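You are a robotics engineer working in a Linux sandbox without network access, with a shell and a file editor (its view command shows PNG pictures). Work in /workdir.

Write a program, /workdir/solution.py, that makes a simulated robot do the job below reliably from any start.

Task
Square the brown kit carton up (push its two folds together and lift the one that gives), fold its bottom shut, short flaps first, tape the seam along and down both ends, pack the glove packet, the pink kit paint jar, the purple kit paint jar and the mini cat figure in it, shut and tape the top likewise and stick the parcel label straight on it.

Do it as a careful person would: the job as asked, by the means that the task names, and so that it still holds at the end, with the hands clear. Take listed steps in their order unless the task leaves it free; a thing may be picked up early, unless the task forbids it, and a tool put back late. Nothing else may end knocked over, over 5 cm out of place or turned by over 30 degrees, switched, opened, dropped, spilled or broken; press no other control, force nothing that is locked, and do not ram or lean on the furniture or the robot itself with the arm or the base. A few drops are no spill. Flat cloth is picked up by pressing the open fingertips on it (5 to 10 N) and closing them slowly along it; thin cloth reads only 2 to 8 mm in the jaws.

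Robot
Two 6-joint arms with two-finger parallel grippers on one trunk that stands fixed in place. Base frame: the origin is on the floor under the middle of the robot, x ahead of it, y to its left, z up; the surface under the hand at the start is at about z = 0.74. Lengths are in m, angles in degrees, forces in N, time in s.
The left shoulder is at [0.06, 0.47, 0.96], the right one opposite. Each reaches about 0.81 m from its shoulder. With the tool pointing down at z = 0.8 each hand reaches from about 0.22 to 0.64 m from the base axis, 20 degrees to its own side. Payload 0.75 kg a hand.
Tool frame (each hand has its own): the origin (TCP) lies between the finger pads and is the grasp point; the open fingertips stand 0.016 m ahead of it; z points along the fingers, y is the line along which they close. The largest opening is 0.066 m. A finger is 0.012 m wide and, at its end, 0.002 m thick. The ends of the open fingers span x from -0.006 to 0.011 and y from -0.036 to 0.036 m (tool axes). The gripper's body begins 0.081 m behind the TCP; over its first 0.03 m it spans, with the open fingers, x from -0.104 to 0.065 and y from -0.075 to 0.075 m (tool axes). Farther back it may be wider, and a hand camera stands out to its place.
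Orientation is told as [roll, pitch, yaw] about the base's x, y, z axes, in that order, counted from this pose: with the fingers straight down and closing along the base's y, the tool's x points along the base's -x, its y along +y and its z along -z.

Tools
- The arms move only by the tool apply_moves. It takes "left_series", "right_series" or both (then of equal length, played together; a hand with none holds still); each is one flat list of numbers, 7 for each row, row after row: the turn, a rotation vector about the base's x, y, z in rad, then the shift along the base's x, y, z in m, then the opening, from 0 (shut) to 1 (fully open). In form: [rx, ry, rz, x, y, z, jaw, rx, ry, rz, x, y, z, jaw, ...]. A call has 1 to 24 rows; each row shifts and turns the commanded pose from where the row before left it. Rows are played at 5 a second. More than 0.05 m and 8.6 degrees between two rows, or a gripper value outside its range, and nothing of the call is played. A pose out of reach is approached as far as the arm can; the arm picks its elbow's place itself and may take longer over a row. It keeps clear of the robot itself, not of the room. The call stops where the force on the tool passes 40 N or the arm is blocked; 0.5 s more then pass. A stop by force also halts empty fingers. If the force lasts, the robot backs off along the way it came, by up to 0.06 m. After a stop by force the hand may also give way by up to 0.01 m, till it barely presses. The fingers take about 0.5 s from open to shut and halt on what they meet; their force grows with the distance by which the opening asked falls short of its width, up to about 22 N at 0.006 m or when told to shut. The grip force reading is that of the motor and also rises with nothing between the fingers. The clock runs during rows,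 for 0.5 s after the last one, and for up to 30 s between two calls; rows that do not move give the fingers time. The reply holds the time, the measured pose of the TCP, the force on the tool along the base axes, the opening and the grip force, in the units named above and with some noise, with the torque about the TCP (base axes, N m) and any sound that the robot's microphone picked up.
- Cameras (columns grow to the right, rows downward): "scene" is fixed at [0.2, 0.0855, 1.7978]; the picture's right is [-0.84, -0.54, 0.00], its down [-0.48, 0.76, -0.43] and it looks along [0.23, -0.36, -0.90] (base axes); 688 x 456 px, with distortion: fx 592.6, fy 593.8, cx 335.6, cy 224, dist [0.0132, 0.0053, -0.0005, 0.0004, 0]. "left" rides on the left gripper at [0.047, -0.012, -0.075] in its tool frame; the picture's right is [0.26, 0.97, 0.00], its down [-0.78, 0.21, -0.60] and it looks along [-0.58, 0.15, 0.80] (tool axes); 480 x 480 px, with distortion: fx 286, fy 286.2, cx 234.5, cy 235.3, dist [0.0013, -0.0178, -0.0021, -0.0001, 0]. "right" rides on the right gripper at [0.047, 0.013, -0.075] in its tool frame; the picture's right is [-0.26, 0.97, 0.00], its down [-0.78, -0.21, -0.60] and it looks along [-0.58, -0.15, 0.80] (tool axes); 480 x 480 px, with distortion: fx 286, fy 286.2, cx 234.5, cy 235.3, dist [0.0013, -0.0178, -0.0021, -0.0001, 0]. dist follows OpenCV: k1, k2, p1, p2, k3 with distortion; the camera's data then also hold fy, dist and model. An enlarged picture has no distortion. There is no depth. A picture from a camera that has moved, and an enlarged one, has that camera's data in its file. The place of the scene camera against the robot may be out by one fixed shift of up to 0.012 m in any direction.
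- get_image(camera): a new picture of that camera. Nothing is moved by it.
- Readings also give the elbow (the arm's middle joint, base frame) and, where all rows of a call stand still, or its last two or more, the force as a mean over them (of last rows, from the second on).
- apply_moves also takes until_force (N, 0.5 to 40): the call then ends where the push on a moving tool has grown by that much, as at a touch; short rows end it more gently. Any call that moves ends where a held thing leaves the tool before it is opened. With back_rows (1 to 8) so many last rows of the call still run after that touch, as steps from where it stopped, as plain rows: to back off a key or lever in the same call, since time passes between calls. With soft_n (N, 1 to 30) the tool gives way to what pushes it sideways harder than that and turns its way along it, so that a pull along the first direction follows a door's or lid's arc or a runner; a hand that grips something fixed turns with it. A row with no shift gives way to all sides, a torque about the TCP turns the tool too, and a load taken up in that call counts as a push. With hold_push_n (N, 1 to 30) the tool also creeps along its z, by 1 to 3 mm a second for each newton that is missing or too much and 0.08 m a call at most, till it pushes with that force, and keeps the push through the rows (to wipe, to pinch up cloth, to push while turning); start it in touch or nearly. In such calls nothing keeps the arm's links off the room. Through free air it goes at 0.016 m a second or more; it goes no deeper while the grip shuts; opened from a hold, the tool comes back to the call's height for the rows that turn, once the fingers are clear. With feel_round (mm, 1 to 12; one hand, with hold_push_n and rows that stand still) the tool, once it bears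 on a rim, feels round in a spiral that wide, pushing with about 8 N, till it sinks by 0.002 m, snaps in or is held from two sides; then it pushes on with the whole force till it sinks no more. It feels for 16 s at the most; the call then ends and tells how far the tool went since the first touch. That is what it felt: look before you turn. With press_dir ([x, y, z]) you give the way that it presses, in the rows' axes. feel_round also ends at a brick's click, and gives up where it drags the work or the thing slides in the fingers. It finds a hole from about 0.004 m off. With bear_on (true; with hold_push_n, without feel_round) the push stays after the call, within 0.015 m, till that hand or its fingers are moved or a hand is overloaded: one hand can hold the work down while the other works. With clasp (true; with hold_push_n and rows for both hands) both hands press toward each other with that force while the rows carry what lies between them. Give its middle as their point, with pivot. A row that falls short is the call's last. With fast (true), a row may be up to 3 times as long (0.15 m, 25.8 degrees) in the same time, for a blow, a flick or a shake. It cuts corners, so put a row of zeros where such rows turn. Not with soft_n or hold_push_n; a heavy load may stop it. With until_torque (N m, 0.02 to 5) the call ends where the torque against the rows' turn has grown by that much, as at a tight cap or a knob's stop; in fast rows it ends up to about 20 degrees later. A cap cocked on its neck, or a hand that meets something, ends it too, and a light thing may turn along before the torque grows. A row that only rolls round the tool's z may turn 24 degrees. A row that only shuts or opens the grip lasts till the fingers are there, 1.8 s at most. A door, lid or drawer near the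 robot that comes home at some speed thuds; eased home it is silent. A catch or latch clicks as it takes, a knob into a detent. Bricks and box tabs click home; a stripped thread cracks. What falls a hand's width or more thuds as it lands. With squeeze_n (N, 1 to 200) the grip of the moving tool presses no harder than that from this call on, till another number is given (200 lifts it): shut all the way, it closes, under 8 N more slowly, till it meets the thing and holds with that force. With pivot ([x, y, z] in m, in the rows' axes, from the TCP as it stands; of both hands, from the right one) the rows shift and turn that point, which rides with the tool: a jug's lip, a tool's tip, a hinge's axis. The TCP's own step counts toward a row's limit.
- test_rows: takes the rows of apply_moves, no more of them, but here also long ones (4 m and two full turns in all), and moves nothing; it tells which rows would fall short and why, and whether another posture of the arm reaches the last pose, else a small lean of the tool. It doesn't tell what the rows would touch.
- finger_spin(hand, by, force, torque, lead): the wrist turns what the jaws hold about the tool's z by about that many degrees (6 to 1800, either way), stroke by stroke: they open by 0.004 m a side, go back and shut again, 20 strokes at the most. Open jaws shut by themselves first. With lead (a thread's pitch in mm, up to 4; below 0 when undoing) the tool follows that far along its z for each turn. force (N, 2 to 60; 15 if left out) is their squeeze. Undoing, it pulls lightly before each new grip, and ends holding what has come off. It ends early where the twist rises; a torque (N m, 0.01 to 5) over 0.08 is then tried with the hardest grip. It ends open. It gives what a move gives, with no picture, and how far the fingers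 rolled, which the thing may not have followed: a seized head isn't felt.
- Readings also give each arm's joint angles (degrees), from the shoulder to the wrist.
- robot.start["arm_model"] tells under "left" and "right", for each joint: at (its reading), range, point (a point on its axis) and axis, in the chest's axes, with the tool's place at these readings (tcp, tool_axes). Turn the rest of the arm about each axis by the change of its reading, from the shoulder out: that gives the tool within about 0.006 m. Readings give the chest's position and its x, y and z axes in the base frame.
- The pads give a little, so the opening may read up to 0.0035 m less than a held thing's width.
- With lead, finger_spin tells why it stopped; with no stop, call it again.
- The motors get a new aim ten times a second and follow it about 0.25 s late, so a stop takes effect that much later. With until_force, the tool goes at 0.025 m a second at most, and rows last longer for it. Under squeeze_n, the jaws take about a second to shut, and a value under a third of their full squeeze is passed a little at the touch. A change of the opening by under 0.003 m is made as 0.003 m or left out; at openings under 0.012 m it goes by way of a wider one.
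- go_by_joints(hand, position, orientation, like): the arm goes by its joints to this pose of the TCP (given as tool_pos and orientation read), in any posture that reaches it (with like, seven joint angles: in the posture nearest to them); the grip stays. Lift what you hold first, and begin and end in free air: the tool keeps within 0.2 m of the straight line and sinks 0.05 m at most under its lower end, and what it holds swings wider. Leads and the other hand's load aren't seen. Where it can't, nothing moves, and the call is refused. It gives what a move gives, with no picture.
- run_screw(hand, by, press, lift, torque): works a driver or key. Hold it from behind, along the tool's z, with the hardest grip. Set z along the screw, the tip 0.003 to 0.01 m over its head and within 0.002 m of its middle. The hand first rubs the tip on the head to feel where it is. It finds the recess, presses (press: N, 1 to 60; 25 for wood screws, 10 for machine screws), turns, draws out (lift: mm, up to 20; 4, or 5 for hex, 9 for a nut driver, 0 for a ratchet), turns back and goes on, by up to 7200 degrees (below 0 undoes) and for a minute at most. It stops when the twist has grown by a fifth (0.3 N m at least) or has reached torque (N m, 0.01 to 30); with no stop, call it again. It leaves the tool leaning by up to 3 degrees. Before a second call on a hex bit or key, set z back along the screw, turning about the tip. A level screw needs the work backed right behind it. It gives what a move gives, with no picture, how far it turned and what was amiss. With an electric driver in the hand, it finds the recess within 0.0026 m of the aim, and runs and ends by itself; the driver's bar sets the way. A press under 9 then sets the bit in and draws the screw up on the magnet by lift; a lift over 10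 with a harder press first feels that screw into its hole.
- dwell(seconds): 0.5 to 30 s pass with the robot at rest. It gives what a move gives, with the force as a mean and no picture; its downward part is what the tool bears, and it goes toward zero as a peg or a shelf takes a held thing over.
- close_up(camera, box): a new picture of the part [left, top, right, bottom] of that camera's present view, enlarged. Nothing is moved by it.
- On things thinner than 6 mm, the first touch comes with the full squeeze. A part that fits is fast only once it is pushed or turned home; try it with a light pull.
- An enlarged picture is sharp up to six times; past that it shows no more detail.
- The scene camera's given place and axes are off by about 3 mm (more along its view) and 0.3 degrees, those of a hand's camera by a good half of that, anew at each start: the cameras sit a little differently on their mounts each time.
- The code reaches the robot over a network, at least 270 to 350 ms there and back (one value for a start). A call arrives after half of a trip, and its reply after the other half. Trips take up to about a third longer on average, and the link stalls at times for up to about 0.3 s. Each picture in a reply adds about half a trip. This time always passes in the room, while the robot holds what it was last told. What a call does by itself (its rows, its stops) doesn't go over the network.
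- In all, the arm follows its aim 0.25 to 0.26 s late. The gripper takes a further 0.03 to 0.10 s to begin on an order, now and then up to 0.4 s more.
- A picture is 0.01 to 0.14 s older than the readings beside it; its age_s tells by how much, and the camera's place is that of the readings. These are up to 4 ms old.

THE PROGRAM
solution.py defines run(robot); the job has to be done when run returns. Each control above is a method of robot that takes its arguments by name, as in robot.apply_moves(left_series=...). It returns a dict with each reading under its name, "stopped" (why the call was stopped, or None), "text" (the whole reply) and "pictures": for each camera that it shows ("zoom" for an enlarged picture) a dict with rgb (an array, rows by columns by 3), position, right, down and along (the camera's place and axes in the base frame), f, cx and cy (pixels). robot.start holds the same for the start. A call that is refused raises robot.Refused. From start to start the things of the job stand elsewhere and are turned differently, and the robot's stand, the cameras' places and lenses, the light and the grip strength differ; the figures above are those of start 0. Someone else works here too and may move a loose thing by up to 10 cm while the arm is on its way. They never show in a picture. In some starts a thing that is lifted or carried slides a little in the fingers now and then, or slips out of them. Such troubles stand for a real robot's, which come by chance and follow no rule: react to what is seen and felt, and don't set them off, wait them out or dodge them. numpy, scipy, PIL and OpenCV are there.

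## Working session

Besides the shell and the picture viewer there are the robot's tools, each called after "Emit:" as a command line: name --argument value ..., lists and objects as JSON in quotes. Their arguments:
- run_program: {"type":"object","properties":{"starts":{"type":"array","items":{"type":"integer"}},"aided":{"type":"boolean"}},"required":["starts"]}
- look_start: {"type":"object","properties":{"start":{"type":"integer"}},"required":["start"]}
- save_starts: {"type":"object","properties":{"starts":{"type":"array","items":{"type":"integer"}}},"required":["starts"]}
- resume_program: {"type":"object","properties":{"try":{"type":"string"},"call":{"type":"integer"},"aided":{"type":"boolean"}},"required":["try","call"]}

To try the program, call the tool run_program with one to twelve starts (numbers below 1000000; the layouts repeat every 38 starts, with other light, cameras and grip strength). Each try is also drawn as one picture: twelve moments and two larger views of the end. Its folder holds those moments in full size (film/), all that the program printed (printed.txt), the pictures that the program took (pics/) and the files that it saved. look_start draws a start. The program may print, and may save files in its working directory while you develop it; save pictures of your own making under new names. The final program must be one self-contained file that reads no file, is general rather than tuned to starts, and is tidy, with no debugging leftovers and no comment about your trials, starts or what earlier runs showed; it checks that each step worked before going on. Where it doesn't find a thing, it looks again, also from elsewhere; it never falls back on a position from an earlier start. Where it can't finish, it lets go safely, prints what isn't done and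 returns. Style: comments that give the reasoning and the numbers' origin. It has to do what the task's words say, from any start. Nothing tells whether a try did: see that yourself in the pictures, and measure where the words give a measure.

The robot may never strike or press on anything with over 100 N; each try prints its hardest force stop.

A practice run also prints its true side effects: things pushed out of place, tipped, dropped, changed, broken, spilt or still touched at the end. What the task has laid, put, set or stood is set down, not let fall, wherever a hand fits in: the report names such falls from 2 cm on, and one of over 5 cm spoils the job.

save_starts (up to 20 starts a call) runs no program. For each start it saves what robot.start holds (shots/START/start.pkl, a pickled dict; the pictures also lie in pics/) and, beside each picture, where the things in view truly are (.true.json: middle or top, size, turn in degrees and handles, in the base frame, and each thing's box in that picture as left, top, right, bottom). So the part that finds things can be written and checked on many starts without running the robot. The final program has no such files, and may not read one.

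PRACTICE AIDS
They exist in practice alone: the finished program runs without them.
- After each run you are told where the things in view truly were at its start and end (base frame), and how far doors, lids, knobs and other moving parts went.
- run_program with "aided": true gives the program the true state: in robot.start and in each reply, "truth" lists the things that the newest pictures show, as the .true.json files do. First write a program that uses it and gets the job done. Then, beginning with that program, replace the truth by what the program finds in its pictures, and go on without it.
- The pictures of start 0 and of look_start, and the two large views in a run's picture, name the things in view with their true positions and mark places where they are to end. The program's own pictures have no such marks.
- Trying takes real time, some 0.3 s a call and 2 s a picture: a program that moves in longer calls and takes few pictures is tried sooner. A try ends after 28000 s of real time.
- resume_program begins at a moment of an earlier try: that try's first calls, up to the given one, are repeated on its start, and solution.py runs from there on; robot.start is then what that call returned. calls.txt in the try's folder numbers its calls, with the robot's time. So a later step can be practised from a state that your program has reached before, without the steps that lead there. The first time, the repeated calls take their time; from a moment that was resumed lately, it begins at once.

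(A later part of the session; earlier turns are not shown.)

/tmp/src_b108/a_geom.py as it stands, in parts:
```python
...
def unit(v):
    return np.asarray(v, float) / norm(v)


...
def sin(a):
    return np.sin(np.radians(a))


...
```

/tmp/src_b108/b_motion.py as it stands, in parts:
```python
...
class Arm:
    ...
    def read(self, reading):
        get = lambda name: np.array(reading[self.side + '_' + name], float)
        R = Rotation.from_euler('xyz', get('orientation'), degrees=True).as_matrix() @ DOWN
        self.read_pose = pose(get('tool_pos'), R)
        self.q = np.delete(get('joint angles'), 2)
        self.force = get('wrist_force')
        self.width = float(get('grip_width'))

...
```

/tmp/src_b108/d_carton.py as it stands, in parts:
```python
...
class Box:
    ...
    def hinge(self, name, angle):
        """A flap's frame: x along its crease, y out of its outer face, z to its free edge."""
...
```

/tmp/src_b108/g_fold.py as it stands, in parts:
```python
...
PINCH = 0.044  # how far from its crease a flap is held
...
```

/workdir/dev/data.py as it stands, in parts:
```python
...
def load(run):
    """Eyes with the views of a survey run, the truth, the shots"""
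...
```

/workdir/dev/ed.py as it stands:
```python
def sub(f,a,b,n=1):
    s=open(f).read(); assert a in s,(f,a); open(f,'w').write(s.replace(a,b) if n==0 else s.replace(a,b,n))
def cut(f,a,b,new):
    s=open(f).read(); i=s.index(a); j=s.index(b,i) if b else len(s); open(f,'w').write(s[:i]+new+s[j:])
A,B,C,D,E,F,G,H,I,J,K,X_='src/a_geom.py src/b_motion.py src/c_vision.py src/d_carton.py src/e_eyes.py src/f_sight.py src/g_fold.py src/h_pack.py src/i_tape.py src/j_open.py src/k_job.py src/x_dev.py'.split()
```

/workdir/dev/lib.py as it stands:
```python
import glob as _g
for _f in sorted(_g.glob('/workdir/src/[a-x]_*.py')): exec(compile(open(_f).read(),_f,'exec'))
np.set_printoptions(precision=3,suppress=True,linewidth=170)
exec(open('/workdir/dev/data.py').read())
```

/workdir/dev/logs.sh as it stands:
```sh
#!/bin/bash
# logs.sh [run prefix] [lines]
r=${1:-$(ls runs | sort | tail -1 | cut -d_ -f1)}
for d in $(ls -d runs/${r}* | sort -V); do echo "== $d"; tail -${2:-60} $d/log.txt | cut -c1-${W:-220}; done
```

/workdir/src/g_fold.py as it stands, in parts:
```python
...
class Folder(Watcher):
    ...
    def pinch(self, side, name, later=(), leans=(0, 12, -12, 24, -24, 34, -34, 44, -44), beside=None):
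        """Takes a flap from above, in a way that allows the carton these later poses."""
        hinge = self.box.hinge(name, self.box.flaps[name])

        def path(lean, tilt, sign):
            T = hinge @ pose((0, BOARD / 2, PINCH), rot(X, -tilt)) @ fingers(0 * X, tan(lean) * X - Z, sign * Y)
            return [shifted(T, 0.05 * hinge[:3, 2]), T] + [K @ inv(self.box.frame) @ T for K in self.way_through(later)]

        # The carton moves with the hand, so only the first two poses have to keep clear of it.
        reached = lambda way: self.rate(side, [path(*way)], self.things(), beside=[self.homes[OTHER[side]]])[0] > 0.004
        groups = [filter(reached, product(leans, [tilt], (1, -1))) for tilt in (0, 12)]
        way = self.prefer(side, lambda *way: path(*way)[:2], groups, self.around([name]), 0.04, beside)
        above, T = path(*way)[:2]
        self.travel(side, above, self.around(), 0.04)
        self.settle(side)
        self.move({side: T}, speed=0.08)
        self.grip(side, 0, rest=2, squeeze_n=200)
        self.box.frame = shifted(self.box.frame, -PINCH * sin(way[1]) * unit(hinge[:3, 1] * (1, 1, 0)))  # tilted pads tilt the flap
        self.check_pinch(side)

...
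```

Emit:
run_program --starts '[0,1,2,5,7,9,11,13]' --aided true

```text
start 0: the program ran to its end; ended at 550 s after 311 calls; force stops 0; side effects: kit carton back bottom is still touched; picture: runs/108_start0/film.png
truly, at the start (base frame, m): brown kit carton middle [0.394, -0.225, 0.742], turned -93.0 degrees; glove packet middle [0.366, 0.15, 0.753], turned -45.0 degrees; brown kit carton inside top [0.349, -0.222, 0.818], turned -93.0 degrees; kit paint jar middle [0.597, -0.104, 0.765], turned -164.0 degrees; kit paint jar middle [0.449, 0.024, 0.765], turned -121.0 degrees; mini cat figure middle [0.365, -0.004, 0.778], turned 121.0 degrees; parcel label middle [0.599, 0.048, 0.815], turned -102.0 degrees; brown kit carton left bottom flap middle [0.311, -0.185, 0.748], turned to 0.0 degrees (shut 90.0, open 0.0); brown kit carton left wall middle [0.396, -0.19, 0.748], turned to 2.0 degrees (shut 90.0, open 0.0); label feeder middle [0.624, 0.043, 0.777], turned -102.0 degrees; brown kit carton front bottom flap middle [0.305, -0.22, 0.742], turned to 0.0 degrees (shut 90.0, open 0.0); brown kit carton left top flap middle [0.481, -0.194, 0.748], turned to 0.0 degrees (shut 90.0, open 0.0); brown kit carton back bottom flap middle [0.297, -0.369, 0.751], turned to 0.0 degrees (shut 90.0, open 0.0); brown kit carton back wall middle [0.386, -0.374, 0.751], turned to 178.0 degrees (shut 90.0, open 0.0); brown kit carton front top flap middle [0.483, -0.23, 0.742], turned to 0.0 degrees (shut 90.0, open 0.0); brown kit carton back top flap middle [0.474, -0.379, 0.751], turned to 0.0 degrees (shut 90.0, open 0.0)
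truly, at the end (base frame, m): brown kit carton middle [0.509, -0.191, 0.742], turned -104.0 degrees; brown kit carton inside top [0.466, -0.18, 0.818], turned -104.0 degrees; kit paint jar middle [0.499, 0.246, 0.764], turned 13.0 degrees; parcel label middle [0.599, 0.048, 0.815], turned -102.0 degrees; brown kit carton back bottom flap middle [0.423, -0.169, 0.893], turned to 3.9 degrees (shut 90.0, open 0.0); brown kit carton back wall middle [0.509, -0.19, 0.895], turned to 89.8 degrees (shut 90.0, open 0.0); brown kit carton right bottom flap middle [0.4, -0.278, 0.819], turned to 1.5 degrees (shut 90.0, open 0.0); brown kit carton left bottom flap middle [0.454, -0.062, 0.819], turned to -0.2 degrees (shut 90.0, open 0.0); brown kit carton front bottom flap middle [0.423, -0.17, 0.742], turned to 0.1 degrees (shut 90.0, open 0.0); brown kit carton right wall middle [0.482, -0.299, 0.819], turned to 90.2 degrees (shut 90.0, open 0.0); brown kit carton left wall middle [0.536, -0.082, 0.819], turned to 90.2 degrees (shut 90.0, open 0.0); brown kit carton back top flap middle [0.596, -0.212, 0.895], turned to 0.0 degrees (shut 90.0, open 0.0); brown kit carton right top flap middle [0.565, -0.32, 0.819], turned to -0.0 degrees (shut 90.0, open 0.0); brown kit carton left top flap middle [0.619, -0.102, 0.819], turned to 0.0 degrees (shut 90.0, open 0.0); brown kit carton front top flap middle [0.595, -0.212, 0.742], turned to 0.4 degrees (shut 90.0, open 0.0); label feeder middle [0.624, 0.043, 0.777], turned -102.0 degrees
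truly, parts that move: brown kit carton left bottom flap turns from 90 (shut) to 0 (open) degrees: 0 at the start, -0.5 to 0.4 on the way, -0.2 at the end; brown kit carton left wall turns from 90 (shut) to 0 (open) degrees: 2 at the start, 2 to 135 on the way, 90.2 at the end; brown kit carton front bottom flap turns from 90 (shut) to 0 (open) degrees: 0 at the start, -1 to 0.4 on the way, 0.1 at the end; brown kit carton left top flap turns from 90 (shut) to 0 (open) degrees: 0 at the start, 0 to 0 on the way, 0 at the end; brown kit carton back bottom flap turns from 90 (shut) to 0 (open) degrees: 0 at the start, -0.6 to 4 on the way, 3.9 at the end; brown kit carton back wall turns from 90 (shut) to 0 (open) degrees: 178 at the start, 45 to 178 on the way, 89.8 at the end; brown kit carton front top flap turns from 90 (shut) to 0 (open) degrees: 0 at the start, 0 to 0.4 on the way, 0.4 at the end; brown kit carton back top flap turns from 90 (shut) to 0 (open) degrees: 0 at the start, 0 to 0 on the way, 0 at the end

start 1: the program ran to its end; ended at 473 s after 240 calls; force stops 0; side effects: kit carton back bottom is still touched; picture: runs/108_start1/film.png
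truly, at the start (base frame, m): brown kit carton middle [0.492, -0.237, 0.742], turned -112.0 degrees; glove packet middle [0.354, 0.099, 0.753], turned 71.0 degrees; brown kit carton inside top [0.45, -0.22, 0.818], turned -112.0 degrees; kit paint jar middle [0.335, -0.077, 0.765], turned -112.0 degrees; kit paint jar middle [0.38, 0.191, 0.765], turned -3.0 degrees; mini cat figure middle [0.491, 0.069, 0.778], turned 104.0 degrees; parcel label middle [0.483, 0.2, 0.815], turned -108.0 degrees; brown kit carton back bottom flap middle [0.354, -0.343, 0.751], turned to 0.0 degrees (shut 90.0, open 0.0); brown kit carton front bottom flap middle [0.409, -0.204, 0.742], turned to 0.0 degrees (shut 90.0, open 0.0); brown kit carton left bottom flap middle [0.426, -0.173, 0.748], turned to 0.0 degrees (shut 90.0, open 0.0); label feeder middle [0.507, 0.192, 0.777], turned -108.0 degrees; brown kit carton back wall middle [0.437, -0.376, 0.751], turned to 178.0 degrees (shut 90.0, open 0.0); brown kit carton left wall middle [0.505, -0.204, 0.748], turned to 2.0 degrees (shut 90.0, open 0.0); brown kit carton back top flap middle [0.52, -0.409, 0.751], turned to 0.0 degrees (shut 90.0, open 0.0); brown kit carton left top flap middle [0.584, -0.235, 0.748], turned to 0.0 degrees (shut 90.0, open 0.0); brown kit carton front top flap middle [0.575, -0.269, 0.742], turned to 0.0 degrees (shut 90.0, open 0.0)
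truly, at the end (base frame, m): brown kit carton middle [0.524, -0.157, 0.742], turned -115.0 degrees; glove packet middle [0.383, 0.353, 0.753], turned 180.0 degrees; brown kit carton inside top [0.484, -0.138, 0.818], turned -115.0 degrees; kit paint jar middle [0.6, 0.376, 0.765], turned -1.0 degrees; kit paint jar middle [0.38, 0.191, 0.765], turned -3.0 degrees; parcel label middle [0.483, 0.2, 0.815], turned -108.0 degrees; brown kit carton back bottom flap middle [0.444, -0.12, 0.895], turned to 0.7 degrees (shut 90.0, open 0.0); brown kit carton back wall middle [0.524, -0.157, 0.895], turned to 90.1 degrees (shut 90.0, open 0.0); brown kit carton right bottom flap middle [0.4, -0.222, 0.818], turned to 1.5 degrees (shut 90.0, open 0.0); brown kit carton left bottom flap middle [0.495, -0.02, 0.819], turned to -0.0 degrees (shut 90.0, open 0.0); brown kit carton front bottom flap middle [0.444, -0.12, 0.742], turned to 0.0 degrees (shut 90.0, open 0.0); brown kit carton left wall middle [0.571, -0.056, 0.819], turned to 89.9 degrees (shut 90.0, open 0.0); brown kit carton back top flap middle [0.605, -0.195, 0.895], turned to 0.0 degrees (shut 90.0, open 0.0); brown kit carton left top flap middle [0.648, -0.092, 0.819], turned to 0.0 degrees (shut 90.0, open 0.0); brown kit carton front top flap middle [0.605, -0.195, 0.742], turned to 0.0 degrees (shut 90.0, open 0.0); label feeder middle [0.507, 0.192, 0.777], turned -108.0 degrees
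truly, parts that move: brown kit carton back bottom flap turns from 90 (shut) to 0 (open) degrees: 0 at the start, -0.4 to 0.8 on the way, 0.7 at the end; brown kit carton front bottom flap turns from 90 (shut) to 0 (open) degrees: 0 at the start, -0.1 to 1.1 on the way, 0 at the end; brown kit carton left bottom flap turns from 90 (shut) to 0 (open) degrees: 0 at the start, 0 to 0.2 on the way, -0 at the end; brown kit carton back wall turns from 90 (shut) to 0 (open) degrees: 178 at the start, 45 to 178 on the way, 90.1 at the end; brown kit carton left wall turns from 90 (shut) to 0 (open) degrees: 2 at the start, 2 to 135 on the way, 89.9 at the end; brown kit carton back top flap turns from 90 (shut) to 0 (open) degrees: 0 at the start, 0 to 0 on the way, 0 at the end; brown kit carton left top flap turns from 90 (shut) to 0 (open) degrees: 0 at the start, 0 to 0 on the way, 0 at the end; brown kit carton front top flap turns from 90 (shut) to 0 (open) degrees: 0 at the start, 0 to 0 on the way, 0 at the end

start 2: the program ran to its end; ended at 347 s after 179 calls; force stops 0; side effects: kit carton back bottom is still touched; picture: runs/108_start2/film.png
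truly, at the start (base frame, m): brown kit carton middle [0.441, -0.138, 0.742], turned -67.0 degrees; glove packet middle [0.371, 0.073, 0.753], turned -167.0 degrees; brown kit carton inside top [0.4, -0.155, 0.818], turned -67.0 degrees; kit paint jar middle [0.451, 0.357, 0.765], turned 67.0 degrees; kit paint jar middle [0.526, 0.165, 0.765], turned 108.0 degrees; mini cat figure middle [0.541, 0.087, 0.778], turned 166.0 degrees; parcel label middle [0.653, 0.187, 0.815], turned -104.0 degrees; brown kit carton left bottom flap middle [0.349, -0.139, 0.748], turned to 0.0 degrees (shut 90.0, open 0.0); brown kit carton front bottom flap middle [0.359, -0.173, 0.742], turned to 0.0 degrees (shut 90.0, open 0.0); brown kit carton left wall middle [0.427, -0.106, 0.748], turned to 2.0 degrees (shut 90.0, open 0.0); brown kit carton back bottom flap middle [0.418, -0.311, 0.751], turned to 0.0 degrees (shut 90.0, open 0.0); brown kit carton left top flap middle [0.505, -0.072, 0.748], turned to 0.0 degrees (shut 90.0, open 0.0); brown kit carton front top flap middle [0.523, -0.103, 0.742], turned to 0.0 degrees (shut 90.0, open 0.0); brown kit carton back wall middle [0.5, -0.276, 0.751], turned to 178.0 degrees (shut 90.0, open 0.0); brown kit carton back top flap middle [0.582, -0.241, 0.751], turned to 0.0 degrees (shut 90.0, open 0.0); label feeder middle [0.678, 0.18, 0.777], turned -104.0 degrees
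truly, at the end (base frame, m): brown kit carton middle [0.522, -0.096, 0.742], turned -88.0 degrees; glove packet middle [0.558, 0.447, 0.753], turned 179.0 degrees; brown kit carton inside top [0.478, -0.098, 0.819], turned -88.0 degrees; kit paint jar middle [0.451, 0.357, 0.765], turned 67.0 degrees; kit paint jar middle [0.371, 0.45, 0.765], turned 148.0 degrees; mini cat figure middle [0.454, 0.448, 0.778], turned 2.0 degrees; parcel label middle [0.653, 0.187, 0.815], turned -104.0 degrees; brown kit carton back bottom flap middle [0.435, -0.123, 0.894], turned to 0.6 degrees (shut 90.0, open 0.0); brown kit carton back wall middle [0.524, -0.119, 0.894], turned to 98.9 degrees (shut 90.0, open 0.0); brown kit carton right bottom flap middle [0.443, -0.222, 0.818], turned to 1.5 degrees (shut 90.0, open 0.0); brown kit carton left bottom flap middle [0.434, 0.001, 0.819], turned to -0.0 degrees (shut 90.0, open 0.0); brown kit carton front bottom flap middle [0.434, -0.1, 0.742], turned to -0.0 degrees (shut 90.0, open 0.0); brown kit carton right wall middle [0.528, -0.219, 0.818], turned to 81.1 degrees (shut 90.0, open 0.0); brown kit carton left wall middle [0.519, 0.004, 0.818], turned to 81.1 degrees (shut 90.0, open 0.0); brown kit carton back top flap middle [0.613, -0.116, 0.893], turned to 0.0 degrees (shut 90.0, open 0.0); brown kit carton right top flap middle [0.613, -0.216, 0.817], turned to -0.0 degrees (shut 90.0, open 0.0)
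truly, parts that move: brown kit carton left bottom flap turns from 90 (shut) to 0 (open) degrees: 0 at the start, -0.4 to 0.4 on the way, -0 at the end; brown kit carton front bottom flap turns from 90 (shut) to 0 (open) degrees: 0 at the start, -1.5 to 0 on the way, -0 at the end; brown kit carton left wall turns from 90 (shut) to 0 (open) degrees: 2 at the start, 2 to 135 on the way, 81.1 at the end; brown kit carton back bottom flap turns from 90 (shut) to 0 (open) degrees: 0 at the start, -0.6 to 8.3 on the way, 0.6 at the end; brown kit carton left top flap turns from 90 (shut) to 0 (open) degrees: 0 at the start, 0 to 0 on the way, 0 at the end; brown kit carton front top flap turns from 90 (shut) to 0 (open) degrees: 0 at the start, 0 to 0.4 on the way, 0.4 at the end; brown kit carton back wall turns from 90 (shut) to 0 (open) degrees: 178 at the start, 45 to 178 on the way, 98.9 at the end; brown kit carton back top flap turns from 90 (shut) to 0 (open) degrees: 0 at the start, 0 to 0 on the way, 0 at the end

start 5: the program ran to its end; ended at 296 s after 165 calls; force stops 0; side effects: kit carton back bottom is still touched; picture: runs/108_start5/film.png
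truly, at the start (base frame, m): brown kit carton middle [0.424, -0.156, 0.742], turned -90.0 degrees; glove packet middle [0.295, 0.053, 0.753], turned 60.0 degrees; brown kit carton inside top [0.379, -0.155, 0.818], turned -90.0 degrees; kit paint jar middle [0.433, 0.094, 0.765], turned -130.0 degrees; kit paint jar middle [0.581, -0.019, 0.765], turned 121.0 degrees; mini cat figure middle [0.489, 0.275, 0.778], turned 71.0 degrees; parcel label middle [0.6, 0.133, 0.815], turned -95.0 degrees; brown kit carton back bottom flap middle [0.335, -0.305, 0.751], turned to 0.0 degrees (shut 90.0, open 0.0); brown kit carton front bottom flap middle [0.335, -0.155, 0.742], turned to 0.0 degrees (shut 90.0, open 0.0); brown kit carton back wall middle [0.424, -0.305, 0.751], turned to 178.0 degrees (shut 90.0, open 0.0); brown kit carton left bottom flap middle [0.339, -0.12, 0.748], turned to 0.0 degrees (shut 90.0, open 0.0); brown kit carton left wall middle [0.424, -0.12, 0.748], turned to 2.0 degrees (shut 90.0, open 0.0); brown kit carton back top flap middle [0.512, -0.306, 0.751], turned to 0.0 degrees (shut 90.0, open 0.0); brown kit carton front top flap middle [0.513, -0.156, 0.742], turned to 0.0 degrees (shut 90.0, open 0.0); brown kit carton left top flap middle [0.509, -0.121, 0.748], turned to 0.0 degrees (shut 90.0, open 0.0)
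truly, at the end (base frame, m): brown kit carton middle [0.498, -0.137, 0.742], turned -108.0 degrees; glove packet middle [0.442, 0.406, 0.753], turned -179.0 degrees; brown kit carton inside top [0.455, -0.123, 0.818], turned -108.0 degrees; kit paint jar middle [0.561, 0.434, 0.765], turned -138.0 degrees; mini cat figure middle [0.489, 0.275, 0.778], turned 71.0 degrees; parcel label middle [0.6, 0.133, 0.815], turned -95.0 degrees; brown kit carton back bottom flap middle [0.413, -0.109, 0.894], turned to 2.8 degrees (shut 90.0, open 0.0); brown kit carton back wall middle [0.498, -0.136, 0.895], turned to 89.6 degrees (shut 90.0, open 0.0); brown kit carton right bottom flap middle [0.383, -0.216, 0.819], turned to 1.5 degrees (shut 90.0, open 0.0); brown kit carton left bottom flap middle [0.451, -0.004, 0.819], turned to 0.4 degrees (shut 90.0, open 0.0); brown kit carton front bottom flap middle [0.413, -0.11, 0.742], turned to 0.1 degrees (shut 90.0, open 0.0); brown kit carton right wall middle [0.463, -0.243, 0.819], turned to 90.4 degrees (shut 90.0, open 0.0); brown kit carton left wall middle [0.532, -0.03, 0.819], turned to 90.4 degrees (shut 90.0, open 0.0); brown kit carton back top flap middle [0.582, -0.163, 0.895], turned to 0.0 degrees (shut 90.0, open 0.0); brown kit carton right top flap middle [0.544, -0.269, 0.819], turned to -0.0 degrees (shut 90.0, open 0.0); brown kit carton left top flap middle [0.613, -0.056, 0.819], turned to 0.0 degrees (shut 90.0, open 0.0)
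truly, parts that move: brown kit carton back bottom flap turns from 90 (shut) to 0 (open) degrees: 0 at the start, -1.9 to 6.8 on the way, 2.8 at the end; brown kit carton front bottom flap turns from 90 (shut) to 0 (open) degrees: 0 at the start, -1.1 to 0.1 on the way, 0.1 at the end; brown kit carton back wall turns from 90 (shut) to 0 (open) degrees: 178 at the start, 45 to 178 on the way, 89.6 at the end; brown kit carton left bottom flap turns from 90 (shut) to 0 (open) degrees: 0 at the start, 0 to 0.4 on the way, 0.4 at the end; brown kit carton left wall turns from 90 (shut) to 0 (open) degrees: 2 at the start, 2 to 135 on the way, 90.4 at the end; brown kit carton back top flap turns from 90 (shut) to 0 (open) degrees: 0 at the start, 0 to 0 on the way, 0 at the end; brown kit carton front top flap turns from 90 (shut) to 0 (open) degrees: 0 at the start, 0 to 0.5 on the way, 0.5 at the end; brown kit carton left top flap turns from 90 (shut) to 0 (open) degrees: 0 at the start, 0 to 0 on the way, 0 at the end

start 7: the program ran to its end; ended at 458 s after 251 calls; force stops 0; side effects: kit carton back bottom is still touched; picture: runs/108_start7/film.png
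truly, at the start (base frame, m): brown kit carton middle [0.417, -0.251, 0.742], turned -78.0 degrees; glove packet middle [0.494, -0.038, 0.753], turned 94.0 degrees; brown kit carton inside top [0.374, -0.26, 0.818], turned -78.0 degrees; kit paint jar middle [0.52, 0.164, 0.765], turned -27.0 degrees; kit paint jar middle [0.619, -0.094, 0.765], turned -123.0 degrees; mini cat figure middle [0.375, 0.024, 0.778], turned 122.0 degrees; parcel label middle [0.617, 0.068, 0.815], turned -84.0 degrees; brown kit carton left wall middle [0.41, -0.217, 0.748], turned to 2.0 degrees (shut 90.0, open 0.0); brown kit carton left bottom flap middle [0.327, -0.234, 0.748], turned to 0.0 degrees (shut 90.0, open 0.0); brown kit carton front bottom flap middle [0.33, -0.269, 0.742], turned to 0.0 degrees (shut 90.0, open 0.0); brown kit carton back wall middle [0.448, -0.398, 0.751], turned to 178.0 degrees (shut 90.0, open 0.0); brown kit carton back bottom flap middle [0.361, -0.416, 0.751], turned to 0.0 degrees (shut 90.0, open 0.0); brown kit carton left top flap middle [0.493, -0.199, 0.748], turned to 0.0 degrees (shut 90.0, open 0.0); brown kit carton front top flap middle [0.504, -0.233, 0.742], turned to 0.0 degrees (shut 90.0, open 0.0); brown kit carton back top flap middle [0.535, -0.38, 0.751], turned to 0.0 degrees (shut 90.0, open 0.0); red tape gun middle [0.487, -0.636, 0.769], turned -10.0 degrees
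truly, at the end (base frame, m): brown kit carton middle [0.499, -0.191, 0.743], turned -111.0 degrees; glove packet middle [0.601, 0.353, 0.753], turned -151.0 degrees; brown kit carton inside top [0.458, -0.176, 0.82], turned -111.0 degrees; kit paint jar middle [0.365, 0.377, 0.765], turned 12.0 degrees; kit paint jar middle [0.453, 0.302, 0.765], turned 27.0 degrees; mini cat figure middle [0.45, 0.38, 0.778], turned 146.0 degrees; parcel label middle [0.617, 0.068, 0.815], turned -84.0 degrees; brown kit carton back bottom flap middle [0.417, -0.162, 0.898], turned to -0.1 degrees (shut 90.0, open 0.0); brown kit carton back wall middle [0.5, -0.194, 0.897], turned to 91.0 degrees (shut 90.0, open 0.0); brown kit carton right bottom flap middle [0.38, -0.266, 0.821], turned to 1.5 degrees (shut 90.0, open 0.0); brown kit carton left bottom flap middle [0.46, -0.058, 0.821], turned to -0.2 degrees (shut 90.0, open 0.0); brown kit carton front bottom flap middle [0.416, -0.159, 0.744], turned to -0.0 degrees (shut 90.0, open 0.0); brown kit carton right wall middle [0.459, -0.297, 0.82], turned to 89.0 degrees (shut 90.0, open 0.0); brown kit carton left wall middle [0.539, -0.088, 0.82], turned to 89.0 degrees (shut 90.0, open 0.0); brown kit carton back top flap middle [0.583, -0.226, 0.896], turned to 0.0 degrees (shut 90.0, open 0.0); brown kit carton right top flap middle [0.539, -0.327, 0.819], turned to -0.0 degrees (shut 90.0, open 0.0)
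truly, parts that move: brown kit carton left wall turns from 90 (shut) to 0 (open) degrees: 2 at the start, 2 to 135 on the way, 89 at the end; brown kit carton left bottom flap turns from 90 (shut) to 0 (open) degrees: 0 at the start, -0.2 to 0.4 on the way, -0.2 at the end; brown kit carton front bottom flap turns from 90 (shut) to 0 (open) degrees: 0 at the start, -0.2 to 0.7 on the way, -0 at the end; brown kit carton back wall turns from 90 (shut) to 0 (open) degrees: 178 at the start, 45 to 178 on the way, 91 at the end; brown kit carton back bottom flap turns from 90 (shut) to 0 (open) degrees: 0 at the start, -0.2 to 0 on the way, -0.1 at the end; brown kit carton left top flap turns from 90 (shut) to 0 (open) degrees: 0 at the start, 0 to 0 on the way, 0 at the end; brown kit carton front top flap turns from 90 (shut) to 0 (open) degrees: 0 at the start, 0 to 0 on the way, 0 at the end; brown kit carton back top flap turns from 90 (shut) to 0 (open) degrees: 0 at the start, 0 to 0 on the way, 0 at the end

start 9: the program ran to its end; ended at 330 s after 182 calls; force stops 1, the hardest at 44 N; side effects: none; picture: runs/108_start9/film.png
truly, at the start (base frame, m): brown kit carton middle [0.443, -0.163, 0.742], turned -105.0 degrees; glove packet middle [0.293, 0.053, 0.753], turned -111.0 degrees; brown kit carton inside top [0.4, -0.151, 0.818], turned -105.0 degrees; kit paint jar middle [0.363, 0.148, 0.765], turned 179.0 degrees; kit paint jar middle [0.454, 0.163, 0.765], turned -75.0 degrees; mini cat figure middle [0.407, 0.045, 0.778], turned 51.0 degrees; parcel label middle [0.558, 0.132, 0.815], turned -62.0 degrees; brown kit carton front bottom flap middle [0.357, -0.14, 0.742], turned to 0.0 degrees (shut 90.0,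 open 0.0); brown kit carton left bottom flap middle [0.37, -0.107, 0.748], turned to 0.0 degrees (shut 90.0, open 0.0); brown kit carton left wall middle [0.452, -0.129, 0.748], turned to 2.0 degrees (shut 90.0, open 0.0); brown kit carton back bottom flap middle [0.318, -0.285, 0.751], turned to 0.0 degrees (shut 90.0, open 0.0); brown kit carton back wall middle [0.404, -0.308, 0.751], turned to 178.0 degrees (shut 90.0, open 0.0); brown kit carton left top flap middle [0.534, -0.151, 0.748], turned to 0.0 degrees (shut 90.0, open 0.0); brown kit carton front top flap middle [0.528, -0.186, 0.742], turned to 0.0 degrees (shut 90.0, open 0.0); brown kit carton back top flap middle [0.49, -0.331, 0.751], turned to 0.0 degrees (shut 90.0, open 0.0); label feeder middle [0.581, 0.144, 0.777], turned -62.0 degrees
truly, at the end (base frame, m): brown kit carton middle [0.533, -0.046, 0.742], turned -112.0 degrees; glove packet middle [0.516, 0.407, 0.753], turned 1.0 degrees; brown kit carton inside top [0.492, -0.03, 0.819], turned -112.0 degrees; mini cat figure middle [0.311, 0.347, 0.778], turned 39.0 degrees; parcel label middle [0.558, 0.132, 0.815], turned -61.0 degrees; red tape gun middle [0.485, -0.536, 0.769], turned 32.0 degrees; brown kit carton right bottom flap middle [0.392, -0.172, 0.79], turned to -1.6 degrees (shut 90.0, open 0.0); brown kit carton right wall middle [0.471, -0.203, 0.791], turned to 40.6 degrees (shut 90.0, open 0.0); brown kit carton back bottom flap middle [0.409, -0.119, 0.842], turned to 1.4 degrees (shut 90.0, open 0.0); brown kit carton back wall middle [0.491, -0.152, 0.843], turned to 139.4 degrees (shut 90.0, open 0.0); brown kit carton left bottom flap middle [0.474, 0.035, 0.794], turned to 0.2 degrees (shut 90.0, open 0.0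); brown kit carton right top flap middle [0.55, -0.234, 0.791], turned to -0.0 degrees (shut 90.0, open 0.0); brown kit carton back top flap middle [0.574, -0.185, 0.843], turned to 0.0 degrees (shut 90.0, open 0.0); label feeder middle [0.581, 0.144, 0.777], turned -61.0 degrees
truly, parts that move: brown kit carton front bottom flap turns from 90 (shut) to 0 (open) degrees: 0 at the start, -0.4 to 2.3 on the way, -0 at the end; brown kit carton left bottom flap turns from 90 (shut) to 0 (open) degrees: 0 at the start, 0 to 0.5 on the way, 0.2 at the end; brown kit carton left wall turns from 90 (shut) to 0 (open) degrees: 2 at the start, 2 to 91.3 on the way, 40.6 at the end; brown kit carton back bottom flap turns from 90 (shut) to 0 (open) degrees: 0 at the start, -0.3 to 6.6 on the way, 1.4 at the end; brown kit carton back wall turns from 90 (shut) to 0 (open) degrees: 178 at the start, 88.8 to 178 on the way, 139.4 at the end; brown kit carton left top flap turns from 90 (shut) to 0 (open) degrees: 0 at the start, 0 to 0.2 on the way, 0.2 at the end; brown kit carton front top flap turns from 90 (shut) to 0 (open) degrees: 0 at the start, 0 to 0.2 on the way, 0.2 at the end; brown kit carton back top flap turns from 90 (shut) to 0 (open) degrees: 0 at the start, 0 to 0 on the way, 0 at the end

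start 11: the program ran to its end; ended at 394 s after 203 calls; force stops 0; side effects: kit carton back bottom is still touched; picture: runs/108_start11/film.png
truly, at the start (base frame, m): brown kit carton middle [0.372, -0.192, 0.742], turned -88.0 degrees; glove packet middle [0.438, 0.097, 0.753], turned 149.0 degrees; brown kit carton inside top [0.327, -0.194, 0.818], turned -88.0 degrees; kit paint jar middle [0.41, -0.016, 0.765], turned 34.0 degrees; kit paint jar middle [0.459, 0.19, 0.765], turned 15.0 degrees; mini cat figure middle [0.279, 0.001, 0.778], turned 65.0 degrees; parcel label middle [0.567, 0.134, 0.815], turned -72.0 degrees; brown kit carton left bottom flap middle [0.286, -0.16, 0.748], turned to 0.0 degrees (shut 90.0, open 0.0); brown kit carton left wall middle [0.371, -0.157, 0.748], turned to 2.0 degrees (shut 90.0, open 0.0); brown kit carton front bottom flap middle [0.283, -0.195, 0.742], turned to 0.0 degrees (shut 90.0, open 0.0); label feeder middle [0.592, 0.142, 0.777], turned -72.0 degrees; brown kit carton left top flap middle [0.455, -0.155, 0.748], turned to 0.0 degrees (shut 90.0, open 0.0); brown kit carton front top flap middle [0.46, -0.19, 0.742], turned to 0.0 degrees (shut 90.0, open 0.0); brown kit carton back bottom flap middle [0.287, -0.345, 0.751], turned to 0.0 degrees (shut 90.0, open 0.0); brown kit carton back wall middle [0.376, -0.342, 0.751], turned to 178.0 degrees (shut 90.0, open 0.0); brown kit carton back top flap middle [0.465, -0.34, 0.751], turned to 0.0 degrees (shut 90.0, open 0.0)
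truly, at the end (base frame, m): brown kit carton middle [0.487, -0.157, 0.742], turned -103.0 degrees; glove packet middle [0.346, 0.355, 0.753], turned 149.0 degrees; brown kit carton inside top [0.444, -0.147, 0.818], turned -103.0 degrees; kit paint jar middle [0.537, 0.38, 0.765], turned -106.0 degrees; kit paint jar middle [0.459, 0.19, 0.765], turned 15.0 degrees; mini cat figure middle [0.448, 0.362, 0.753], turned -168.0 degrees; parcel label middle [0.567, 0.134, 0.815], turned -72.0 degrees; brown kit carton back bottom flap middle [0.399, -0.146, 0.894], turned to 1.2 degrees (shut 90.0, open 0.0); brown kit carton back wall middle [0.485, -0.167, 0.895], turned to 93.7 degrees (shut 90.0, open 0.0); brown kit carton right bottom flap middle [0.378, -0.25, 0.818], turned to 1.5 degrees (shut 90.0, open 0.0); brown kit carton left bottom flap middle [0.429, -0.034, 0.819], turned to 0.2 degrees (shut 90.0, open 0.0); brown kit carton front bottom flap middle [0.401, -0.137, 0.742], turned to 0.0 degrees (shut 90.0, open 0.0); brown kit carton right wall middle [0.461, -0.271, 0.818], turned to 86.3 degrees (shut 90.0, open 0.0); brown kit carton left wall middle [0.512, -0.053, 0.819], turned to 86.3 degrees (shut 90.0, open 0.0); brown kit carton back top flap middle [0.572, -0.187, 0.895], turned to 0.0 degrees (shut 90.0, open 0.0); brown kit carton right top flap middle [0.543, -0.29, 0.818], turned to -0.0 degrees (shut 90.0, open 0.0)
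truly, parts that move: brown kit carton left bottom flap turns from 90 (shut) to 0 (open) degrees: 0 at the start, 0 to 0.4 on the way, 0.2 at the end; brown kit carton left wall turns from 90 (shut) to 0 (open) degrees: 2 at the start, 2 to 135 on the way, 86.3 at the end; brown kit carton front bottom flap turns from 90 (shut) to 0 (open) degrees: 0 at the start, -1.5 to 0.1 on the way, 0 at the end; brown kit carton left top flap turns from 90 (shut) to 0 (open) degrees: 0 at the start, 0 to 1.2 on the way, 1.2 at the end; brown kit carton front top flap turns from 90 (shut) to 0 (open) degrees: 0 at the start, 0 to 0.7 on the way, 0.7 at the end; brown kit carton back bottom flap turns from 90 (shut) to 0 (open) degrees: 0 at the start, -6.9 to 9.9 on the way, 1.2 at the end; brown kit carton back wall turns from 90 (shut) to 0 (open) degrees: 178 at the start, 45 to 178 on the way, 93.7 at the end; brown kit carton back top flap turns from 90 (shut) to 0 (open) degrees: 0 at the start, 0 to 0 on the way, 0 at the end

start 13: the program ran to its end; ended at 359 s after 201 calls; force stops 0; side effects: kit carton back bottom is still touched; picture: runs/108_start13/film.png
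truly, at the start (base frame, m): glove packet middle [0.431, 0.08, 0.753], turned -43.0 degrees; brown kit carton inside top [0.411, -0.137, 0.818], turned -112.0 degrees; kit paint jar middle [0.597, 0.017, 0.765], turned 12.0 degrees; kit paint jar middle [0.448, 0.176, 0.765], turned -86.0 degrees; mini cat figure middle [0.32, -0.01, 0.778], turned 138.0 degrees; parcel label middle [0.561, 0.196, 0.815], turned -84.0 degrees; brown kit carton back bottom flap middle [0.313, -0.259, 0.751], turned to 0.0 degrees (shut 90.0, open 0.0); brown kit carton front bottom flap middle [0.37, -0.12, 0.742], turned to 0.0 degrees (shut 90.0, open 0.0); brown kit carton left bottom flap middle [0.387, -0.089, 0.748], turned to 0.0 degrees (shut 90.0, open 0.0); brown kit carton back wall middle [0.395, -0.293, 0.751], turned to 178.0 degrees (shut 90.0, open 0.0); label feeder middle [0.587, 0.199, 0.777], turned -84.0 degrees; brown kit carton left wall middle [0.466, -0.122, 0.748], turned to 2.0 degrees (shut 90.0, open 0.0); brown kit carton back top flap middle [0.477, -0.327, 0.751], turned to 0.0 degrees (shut 90.0, open 0.0); brown kit carton left top flap middle [0.544, -0.154, 0.748], turned to 0.0 degrees (shut 90.0, open 0.0); brown kit carton front top flap middle [0.535, -0.188, 0.742], turned to 0.0 degrees (shut 90.0, open 0.0)
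truly, at the end (base frame, m): brown kit carton middle [0.515, -0.129, 0.742], turned -115.0 degrees; glove packet middle [0.39, 0.453, 0.753], turned 120.0 degrees; brown kit carton inside top [0.475, -0.11, 0.818], turned -115.0 degrees; kit paint jar middle [0.489, 0.441, 0.765], turned 110.0 degrees; kit paint jar middle [0.448, 0.176, 0.765], turned -86.0 degrees; mini cat figure middle [0.575, 0.438, 0.778], turned -167.0 degrees; parcel label middle [0.561, 0.196, 0.815], turned -84.0 degrees; brown kit carton back bottom flap middle [0.427, -0.109, 0.893], turned to 1.0 degrees (shut 90.0, open 0.0); brown kit carton back wall middle [0.507, -0.147, 0.894], turned to 97.5 degrees (shut 90.0, open 0.0); brown kit carton right bottom flap middle [0.387, -0.202, 0.818], turned to 1.5 degrees (shut 90.0, open 0.0); brown kit carton left bottom flap middle [0.482, -0.001, 0.818], turned to 0.0 degrees (shut 90.0, open 0.0); brown kit carton front bottom flap middle [0.435, -0.092, 0.742], turned to 0.0 degrees (shut 90.0, open 0.0); brown kit carton right wall middle [0.464, -0.239, 0.818], turned to 82.5 degrees (shut 90.0, open 0.0); brown kit carton left wall middle [0.559, -0.037, 0.818], turned to 82.5 degrees (shut 90.0, open 0.0); brown kit carton back top flap middle [0.588, -0.185, 0.894], turned to 0.0 degrees (shut 90.0, open 0.0); brown kit carton right top flap middle [0.541, -0.275, 0.818], turned to -0.0 degrees (shut 90.0, open 0.0)
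truly, parts that move: brown kit carton back bottom flap turns from 90 (shut) to 0 (open) degrees: 0 at the start, -0.5 to 4.2 on the way, 1 at the end; brown kit carton front bottom flap turns from 90 (shut) to 0 (open) degrees: 0 at the start, -0.5 to 0.1 on the way, 0 at the end; brown kit carton left bottom flap turns from 90 (shut) to 0 (open) degrees: 0 at the start, 0 to 0 on the way, 0 at the end; brown kit carton back wall turns from 90 (shut) to 0 (open) degrees: 178 at the start, 45 to 178 on the way, 97.5 at the end; brown kit carton left wall turns from 90 (shut) to 0 (open) degrees: 2 at the start, 2 to 135 on the way, 82.5 at the end; brown kit carton back top flap turns from 90 (shut) to 0 (open) degrees: 0 at the start, 0 to 0 on the way, 0 at the end; brown kit carton left top flap turns from 90 (shut) to 0 (open) degrees: 0 at the start, 0 to 0 on the way, 0 at the end; brown kit carton front top flap turns from 90 (shut) to 0 (open) degrees: 0 at the start, 0 to 0.1 on the way, 0.1 at the end
```

```bash
cd /workdir; W=200 dev/logs.sh 108 7
```

```text
== runs/108_start0
210 square_up [443,-50] h-92.1 a2.0
225 square_up [460,-51] h-107.1 a2.0 moved[-2,8],1
239 square_up [490,-60] h-108.2 a2.0
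251 square_up [523,-82] h-103.2 a2.0 moved[-14,2],5
271 pin 44 40 1 h2.5 miss -0.3 e-2 [4, -9, 24]
305 square_up [535,-78] h-103.5 a89.4
ERROR shut_bottom LinAlgError('SVD did not converge') shut_bottom>insist>begin_bottom>stand_up>drag>move>move><genexpr>>turn_between>scipy.spatial.transform._rotation.Rotation.from_matrix>svd>_raise_l
== runs/108_start1
104 AGAIN cat figure [485, 69, 778] [-6, 0, 1]
flat [525, -130, 740] h-111.0 a2.0 gauge [-8, 3, 0] 0.6 edges 0.268 0.420 labe[4, -4, 0] tape[-1, 1, 4] pink[4, -1] purp[6, -3] glov[5, -3, -1] cat [4, -4, 0]
180 square_up [547,-50] h-113.9 a2.0
201 pin 44 20 1 h2.5 miss -1.1 e-2 [6, -8, 20]
235 square_up [562,-53] h-114.3 a89.8 ERR[1,-4],-1.0
ERROR shut_bottom LinAlgError('SVD did not converge') shut_bottom>insist>begin_bottom>stand_up>drag>move>move><genexpr>>turn_between>scipy.spatial.transform._rotation.Rotation.from_matrix>svd>_raise_l
== runs/108_start2
flat [393, -35, 740] h-66.7 a2.0 gauge [-5, 2, 0] 0.1 edges 0.272 0.520 labe[0, -1, 0] tape[1, 2, 3] pink[1, -1] purp[0, -1] glov[-1, -1, 0] cat [-1, -2, -1]
99 square_up [428,-11] h-62.6 a2.0 moved[-8,-8],4
108 square_up [423,-9] h-62.7 a2.0
123 square_up none
141 pin 44 30 1 h2.5 miss 0.4 e0 [4, -8, 19]
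174 square_up [514,15] h-87.7 a81.1
ERROR shut_bottom LinAlgError('SVD did not converge') shut_bottom>insist>begin_bottom>stand_up>drag>move>move><genexpr>>turn_between>scipy.spatial.transform._rotation.Rotation.from_matrix>svd>_raise_l
== runs/108_start5
flat [418, -47, 740] h-90.4 a2.0 gauge [-6, -1, 0] -0.2 edges 0.216 0.464 labe[1, 0, 0] tape[-3, 2, 4] pink[1, 0] purp[0, -1] glov[0, -1, 1] cat [0, -1, 4]
110 square_up [512,-36] h-107.6 a2.0
127 pin 40 0 1 h2.5 miss -0.5 e-2 [4, -5, 18]
159 square_up [526,-34] h-108.1 a90.0 ERR[4,15],-0.4 a~84
ERROR shut_bottom LinAlgError('SVD did not converge') shut_bottom>insist>begin_bottom>stand_up>drag>move>move><genexpr>>turn_between>scipy.spatial.transform._rotation.Rotation.from_matrix>svd>_raise_l
== runs/108_start7
161 !!  ["left  out of reach: row 2 (row 2: the arm would meet the robot's body; short by 0.005 m and 0.0 degrees)"] square_up>insist>bring_flat>slide>lower
167 square_up [451,-40] h-92.1 a2.0 moved[-11,20],16
182 square_up [488,-57] h-109.1 a2.0
194 square_up [543,-89] h-109.7 a2.0 ERR[-2,1],1.7
212 pin 44 30 1 h2.5 miss -0.6 e-2 [5, -6, 20]
245 square_up [552,-86] h-110.8 a89.0
ERROR shut_bottom LinAlgError('SVD did not converge') shut_bottom>insist>begin_bottom>stand_up>drag>move>move><genexpr>>turn_between>scipy.spatial.transform._rotation.Rotation.from_matrix>svd>_raise_l
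== runs/108_start9
flat [471, -61, 740] h-105.3 a2.0 gauge [-1, -3, 0] -0.3 edges 0.224 0.464 labe[1, -1, 0] tape[-1, 1, 3] pink[1, -1] purp[2, -1] glov[1, 0, 0] cat [0, -2, -6]
113 square_up [463,10] h-107.5 a2.0 moved[11,-7],-2
127 square_up [534,-43] h-115.3 a2.0
144 pin 44 0 1 h2.5 miss -0.1 e-2 [5, -5, 15]
151 !!  row 1 (right ) at 44 N  square_up>insist>lift_fold>feel_table>lower
181 square_up [575,52] h-112.0 a40.6 ERR[0,-1],1.3 moved[30,98],3
TROUBLE square_up Trouble('the carton is not to be seen as it should stand') square_up>insist>find_box>find_box 
== runs/108_start11
72 carry left cat  False [448, 378, 778] lean 0
122 !!  ["left  out of reach: row 1 (row 1: the arm would meet the robot's body; short by 0.005 m and 0.0 degrees)"] square_up>insist>bring_flat>slide>lower
129 square_up [407,-83] h-97.7 a2.0 moved[-81,-32],3
143 square_up [492,-51] h-102.1 a2.0
162 pin 44 30 -1 h2.5 miss -1.2 e1 [4, -7, 22]
197 square_up [510,-53] h-103.2 a86.1
ERROR shut_bottom LinAlgError('SVD did not converge') shut_bottom>insist>begin_bottom>stand_up>drag>move>move><genexpr>>turn_between>scipy.spatial.transform._rotation.Rotation.from_matrix>svd>_raise_l
== runs/108_start13
95 AGAIN pink jar [591, 22, 765] [0, -1]
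95 check pink None [0, -1]
95 carry left pink False [496, 450, 765] lean 44
147 square_up [546,-22] h-113.8 a2.0
164 pin 44 0 1 h2.5 miss -0.6 e-1 [6, -6, 17]
196 square_up [556,-24] h-114.8 a82.3
ERROR shut_bottom LinAlgError('SVD did not converge') shut_bottom>insist>begin_bottom>stand_up>drag>move>move><genexpr>>turn_between>scipy.spatial.transform._rotation.Rotation.from_matrix>svd>_raise_l
```

```bash
cd /workdir; python3 - <<'EOF'
exec(open('dev/ed.py').read())
sub(G,"-PINCH * sin(way[1]) * unit(hinge[:3, 1] * (1, 1, 0)))","-PINCH * sin(way[1]) * hinge[:3, 1] * (1, 1, 0))")
EOF
head -8 runs/108_start11/log.txt | cut -c1-220; awk '$1>=55 && $1<=74' runs/108_start11/moves.txt | cut -c1-110; sed -n 58,75p runs/108_start11/calls.txt | cut -c1-150; echo; awk '$1>=144' runs/108_start9/moves.txt | sed 's/square_up>insist>//' | cut -c1-130
```

```text
flat [366, -86, 740] h-88.2 a2.0 gauge [-3, -3, 0] 0.2 edges 0.224 0.416 labe[-1, -1, -1] tape[-2, 2, 0] pink[0, -1] purp[0, 0] glov[0, 0, 0] cat [-1, -2, -5]
72 AGAIN cat figure [278, -2, 778] [2, 0, -5]
72 check cat  None [2, 0, -5]
72 carry left cat  False [448, 378, 778] lean 0
122 !!  ["left  out of reach: row 1 (row 1: the arm would meet the robot's body; short by 0.005 m and 0.0 degrees)"] square_up>insist>bring_flat>slide>lower
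129 square_up [407,-83] h-97.7 a2.0 moved[-81,-32],3
143 square_up [492,-51] h-102.1 a2.0
162 pin 44 30 -1 h2.5 miss -1.2 e1 [4, -7, 22]
56 clear_table>carry>release>shift L[-3, 1, -2]w58.1 R[-3, -1, 1]w66.0 [366, -86, 739] h-88.2 a2.0
58 clear_table>carry>release>shift L[0, 0, -3]w66.0 R[-3, -1, 1]w66.0 [366, -86, 739] h-88.2 a2.0
58 114.8 s apply_moves
59 118.0 s apply_moves
60 118.3 s get_image
61 121.7 s apply_moves
62 122.8 s apply_moves
63 123.2 s close_up
64 127.7 s apply_moves
65 128.1 s get_image
66 131.6 s apply_moves
67 132.1 s get_image
68 135.7 s apply_moves
69 136.1 s get_image
70 140.1 s apply_moves
71 140.5 s get_image
72 143.4 s apply_moves
73 148.9 s apply_moves
74 150.0 s apply_moves
75 151.2 s apply_moves

144 pin_ledge>shift L[5, -5, 15]w0.0 R[-3, 0, -1]w0.0 [546, -52, 740] h-117.1 a2.0
146 lift_fold>feel_table L[5, -6, 15]w0.0 R[-2, -1, -1]w65.7 [546, -52, 740] h-116.9 a2.0
149 lift_fold>feel_table>lower L[6, -5, 15]w0.0 R[-1, 1, -1]w65.7 [546, -52, 740] h-116.9 a2.0
150 lift_fold>feel_table>lower L[6, -6, 15]w0.0 R[-3, 0, 1]w64.7 [547, -52, 740] h-117.0 a2.0
151 lift_fold>feel_table>lower L[5, -6, 14]w0.0 R[0, 0, 0]w64.9 [547, -52, 740] h-117.0 a2.0
152 lift_fold>feel_table L[5, -6, 14]w0.0 R[3, 1, 3]w65.7 [547, -53, 740] h-117.0 a2.0
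153 lift_fold>trace L[5, -7, 15]w0.0 R[2, 1, 2]w65.7 [547, -53, 740] h-117.1 a2.0
154 lift_fold>trace L[5, -6, 15]w0.0 R[2, 1, 2]w65.7 [547, -53, 740] h-117.1 a2.0
155 lift_fold>trace L[5, -6, 15]w0.0 R[3, 1, 1]w65.7 [547, -53, 740] h-117.1 a2.0
157 lift_fold L[7, -6, 16]w0.0 R[3, 0, 4]w66.0 [556, -45, 740] h-117.9 a41.0
158 lift_fold L[7, -6, 16]w0.0 R[1, 1, 2]w65.7 [557, -42, 740] h-117.8 a12.5
159 lift_fold>trace L[7, -6, 16]w0.0 R[2, 0, 1]w65.7 [559, -40, 740] h-117.9 a12.4
160 lift_fold>trace L[7, -6, 16]w0.0 R[3, 1, 2]w65.7 [559, -39, 740] h-117.9 a17.4
161 lift_fold>trace L[7, -6, 16]w0.0 R[2, 1, 2]w65.8 [559, -39, 740] h-118.1 a23.5
162 lift_fold>trace L[7, -6, 16]w0.0 R[2, 0, 2]w65.9 [559, -39, 740] h-118.0 a31.4
163 lift_fold>trace L[7, -6, 16]w0.0 R[1, -1, 1]w66.0 [560, -36, 740] h-118.0 a40.0
164 lift_fold>trace L[7, -7, 17]w0.0 R[1, -1, 1]w66.0 [561, -31, 740] h-118.0 a49.1
165 lift_fold>trace L[7, -7, 17]w0.0 R[2, -2, -1]w66.0 [563, -20, 740] h-117.6 a57.2
166 lift_fold>trace L[7, -7, 17]w0.0 R[1, -1, 0]w66.0 [567, -6, 741] h-117.5 a65.0
167 lift_fold>trace L[7, -7, 17]w0.0 R[1, -1, 0]w65.9 [579, 27, 740] h-116.7 a64.0
168 lift_fold>trace L[8, -6, 17]w0.0 R[2, -2, 1]w65.9 [577, 54, 741] h-112.8 a66.2
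169 lift_fold>trace L[8, -6, 17]w0.0 R[2, -3, 2]w65.9 [577, 55, 742] h-111.9 a73.7
170 lift_fold>trace L[9, -6, 17]w0.0 R[4, 1, 14]w66.0 [577, 55, 742] h-111.8 tilt2 a83.5
171 lift_fold>trace L[9, -5, 16]w0.0 R[4, 4, 30]w66.0 [577, 54, 742] h-112.0 tilt2 a90.4
173 lift_fold L[8, -5, 16]w0.0 R[2, 1, 4]w65.7 [575, 52, 740] h-111.8 a40.6
174 back_off L[8, -5, 16]w0.0 R[1, 0, 2]w65.7 [575, 52, 740] h-111.8 a40.6
175 back_off L[4, -6, 14]w0.0 R[1, -1, 3]w65.7 [574, 52, 740] h-111.9 a40.6
```

```bash
cd /workdir; awk '$1>=72 && $1<=112' runs/108_start11/moves.txt | cut -c1-80; python3 - <<'EOF'
exec(open('dev/lib.py').read())
import glob
for f in sorted(glob.glob('runs/108_start11/shot_*.pkl')):
    d=pickle.load(open(f,'rb'))
    c=[t for t in (d['truth'] or []) if 'cat' in t['name']]
    if c and int(f[-8:-4])>60: print(f[-8:-4],d['cam'],d['tag'][:40],c[0]['centre'],c[0].get('tilt'),c[0]['yaw'])
EOF
```

```text
78 clear_table>carry>pick L[1, 0, 2]w57.0 R[0, -1, -2]w66.0 [366, -86, 740] h-88
80 clear_table>carry>pick>descend L[0, 0, 2]w57.0 R[0, -1, -1]w66.0 [366, -86, 7
83 clear_table>carry>pick>shift L[1, 0, -5]w26.4 R[0, -1, -1]w66.0 [366, -86, 74
85 clear_table>carry>descend L[0, 2, 0]w26.4 R[-1, -1, -1]w66.0 [366, -86, 739] 
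87 clear_table>carry L[0, -1, -1]w26.4 R[-1, -1, -1]w66.0 [366, -86, 739] h-88.2
89 clear_table>carry>release>shift L[-1, -1, -2]w37.4 R[-1, -1, -1]w66.0 [366, -
91 clear_table>carry>release>shift L[0, -2, -2]w50.3 R[-1, -1, -1]w66.0 [366, -8
98 clear_table>carry>pick L[1, -1, 7]w66.0 R[-1, -1, -1]w66.0 [366, -86, 740] h-
102 clear_table>carry>pick>descend L[1, -1, 4]w66.0 R[-1, -1, 0]w66.0 [366, -86,
106 clear_table>carry>pick>shift L[0, -1, -5]w46.9 R[-1, -1, 0]w66.0 [366, -86, 
109 clear_table>carry>descend L[1, 1, 1]w46.9 R[-1, -1, 0]w66.0 [366, -86, 739] 
110 clear_table>carry L[1, 1, 4]w46.9 R[-1, -1, 0]w66.0 [366, -86, 739] h-88.2 a
112 clear_table>carry>release>shift L[-3, 2, -4]w58.0 R[-1, -1, 0]w66.0 [366, -8
0063 scene clear_table>carry>pick>check_place>find_ [0.279, 0.001, 0.778] 0 65.0
0065 right clear_table>carry>pick>check_place>find_ [0.279, 0.001, 0.778] 0 65.0
0067 right clear_table>carry>pick>check_place>find_ [0.279, 0.001, 0.778] 0 65.0
0069 right clear_table>carry>pick>check_place>find_ [0.279, 0.001, 0.778] 0 65.0
0071 right clear_table>carry>pick>check_place>find_ [0.279, 0.001, 0.778] 0 65.0
0077 left clear_table>carry>pick>check_place [0.279, 0.001, 0.778] 0 65.0
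0097 left clear_table>carry>pick>check_place [0.448, 0.362, 0.753] 80 -168.0
0128 scene square_up>insist [0.448, 0.362, 0.753] 80 -168.0
0129 scene square_up>insist [0.448, 0.362, 0.753] 80 -168.0
0143 scene square_up>insist [0.448, 0.362, 0.753] 80 -168.0
0197 scene square_up>insist [0.448, 0.362, 0.753] 80 -168.0
0203 scene  [0.448, 0.362, 0.753] 80 -168.0
```

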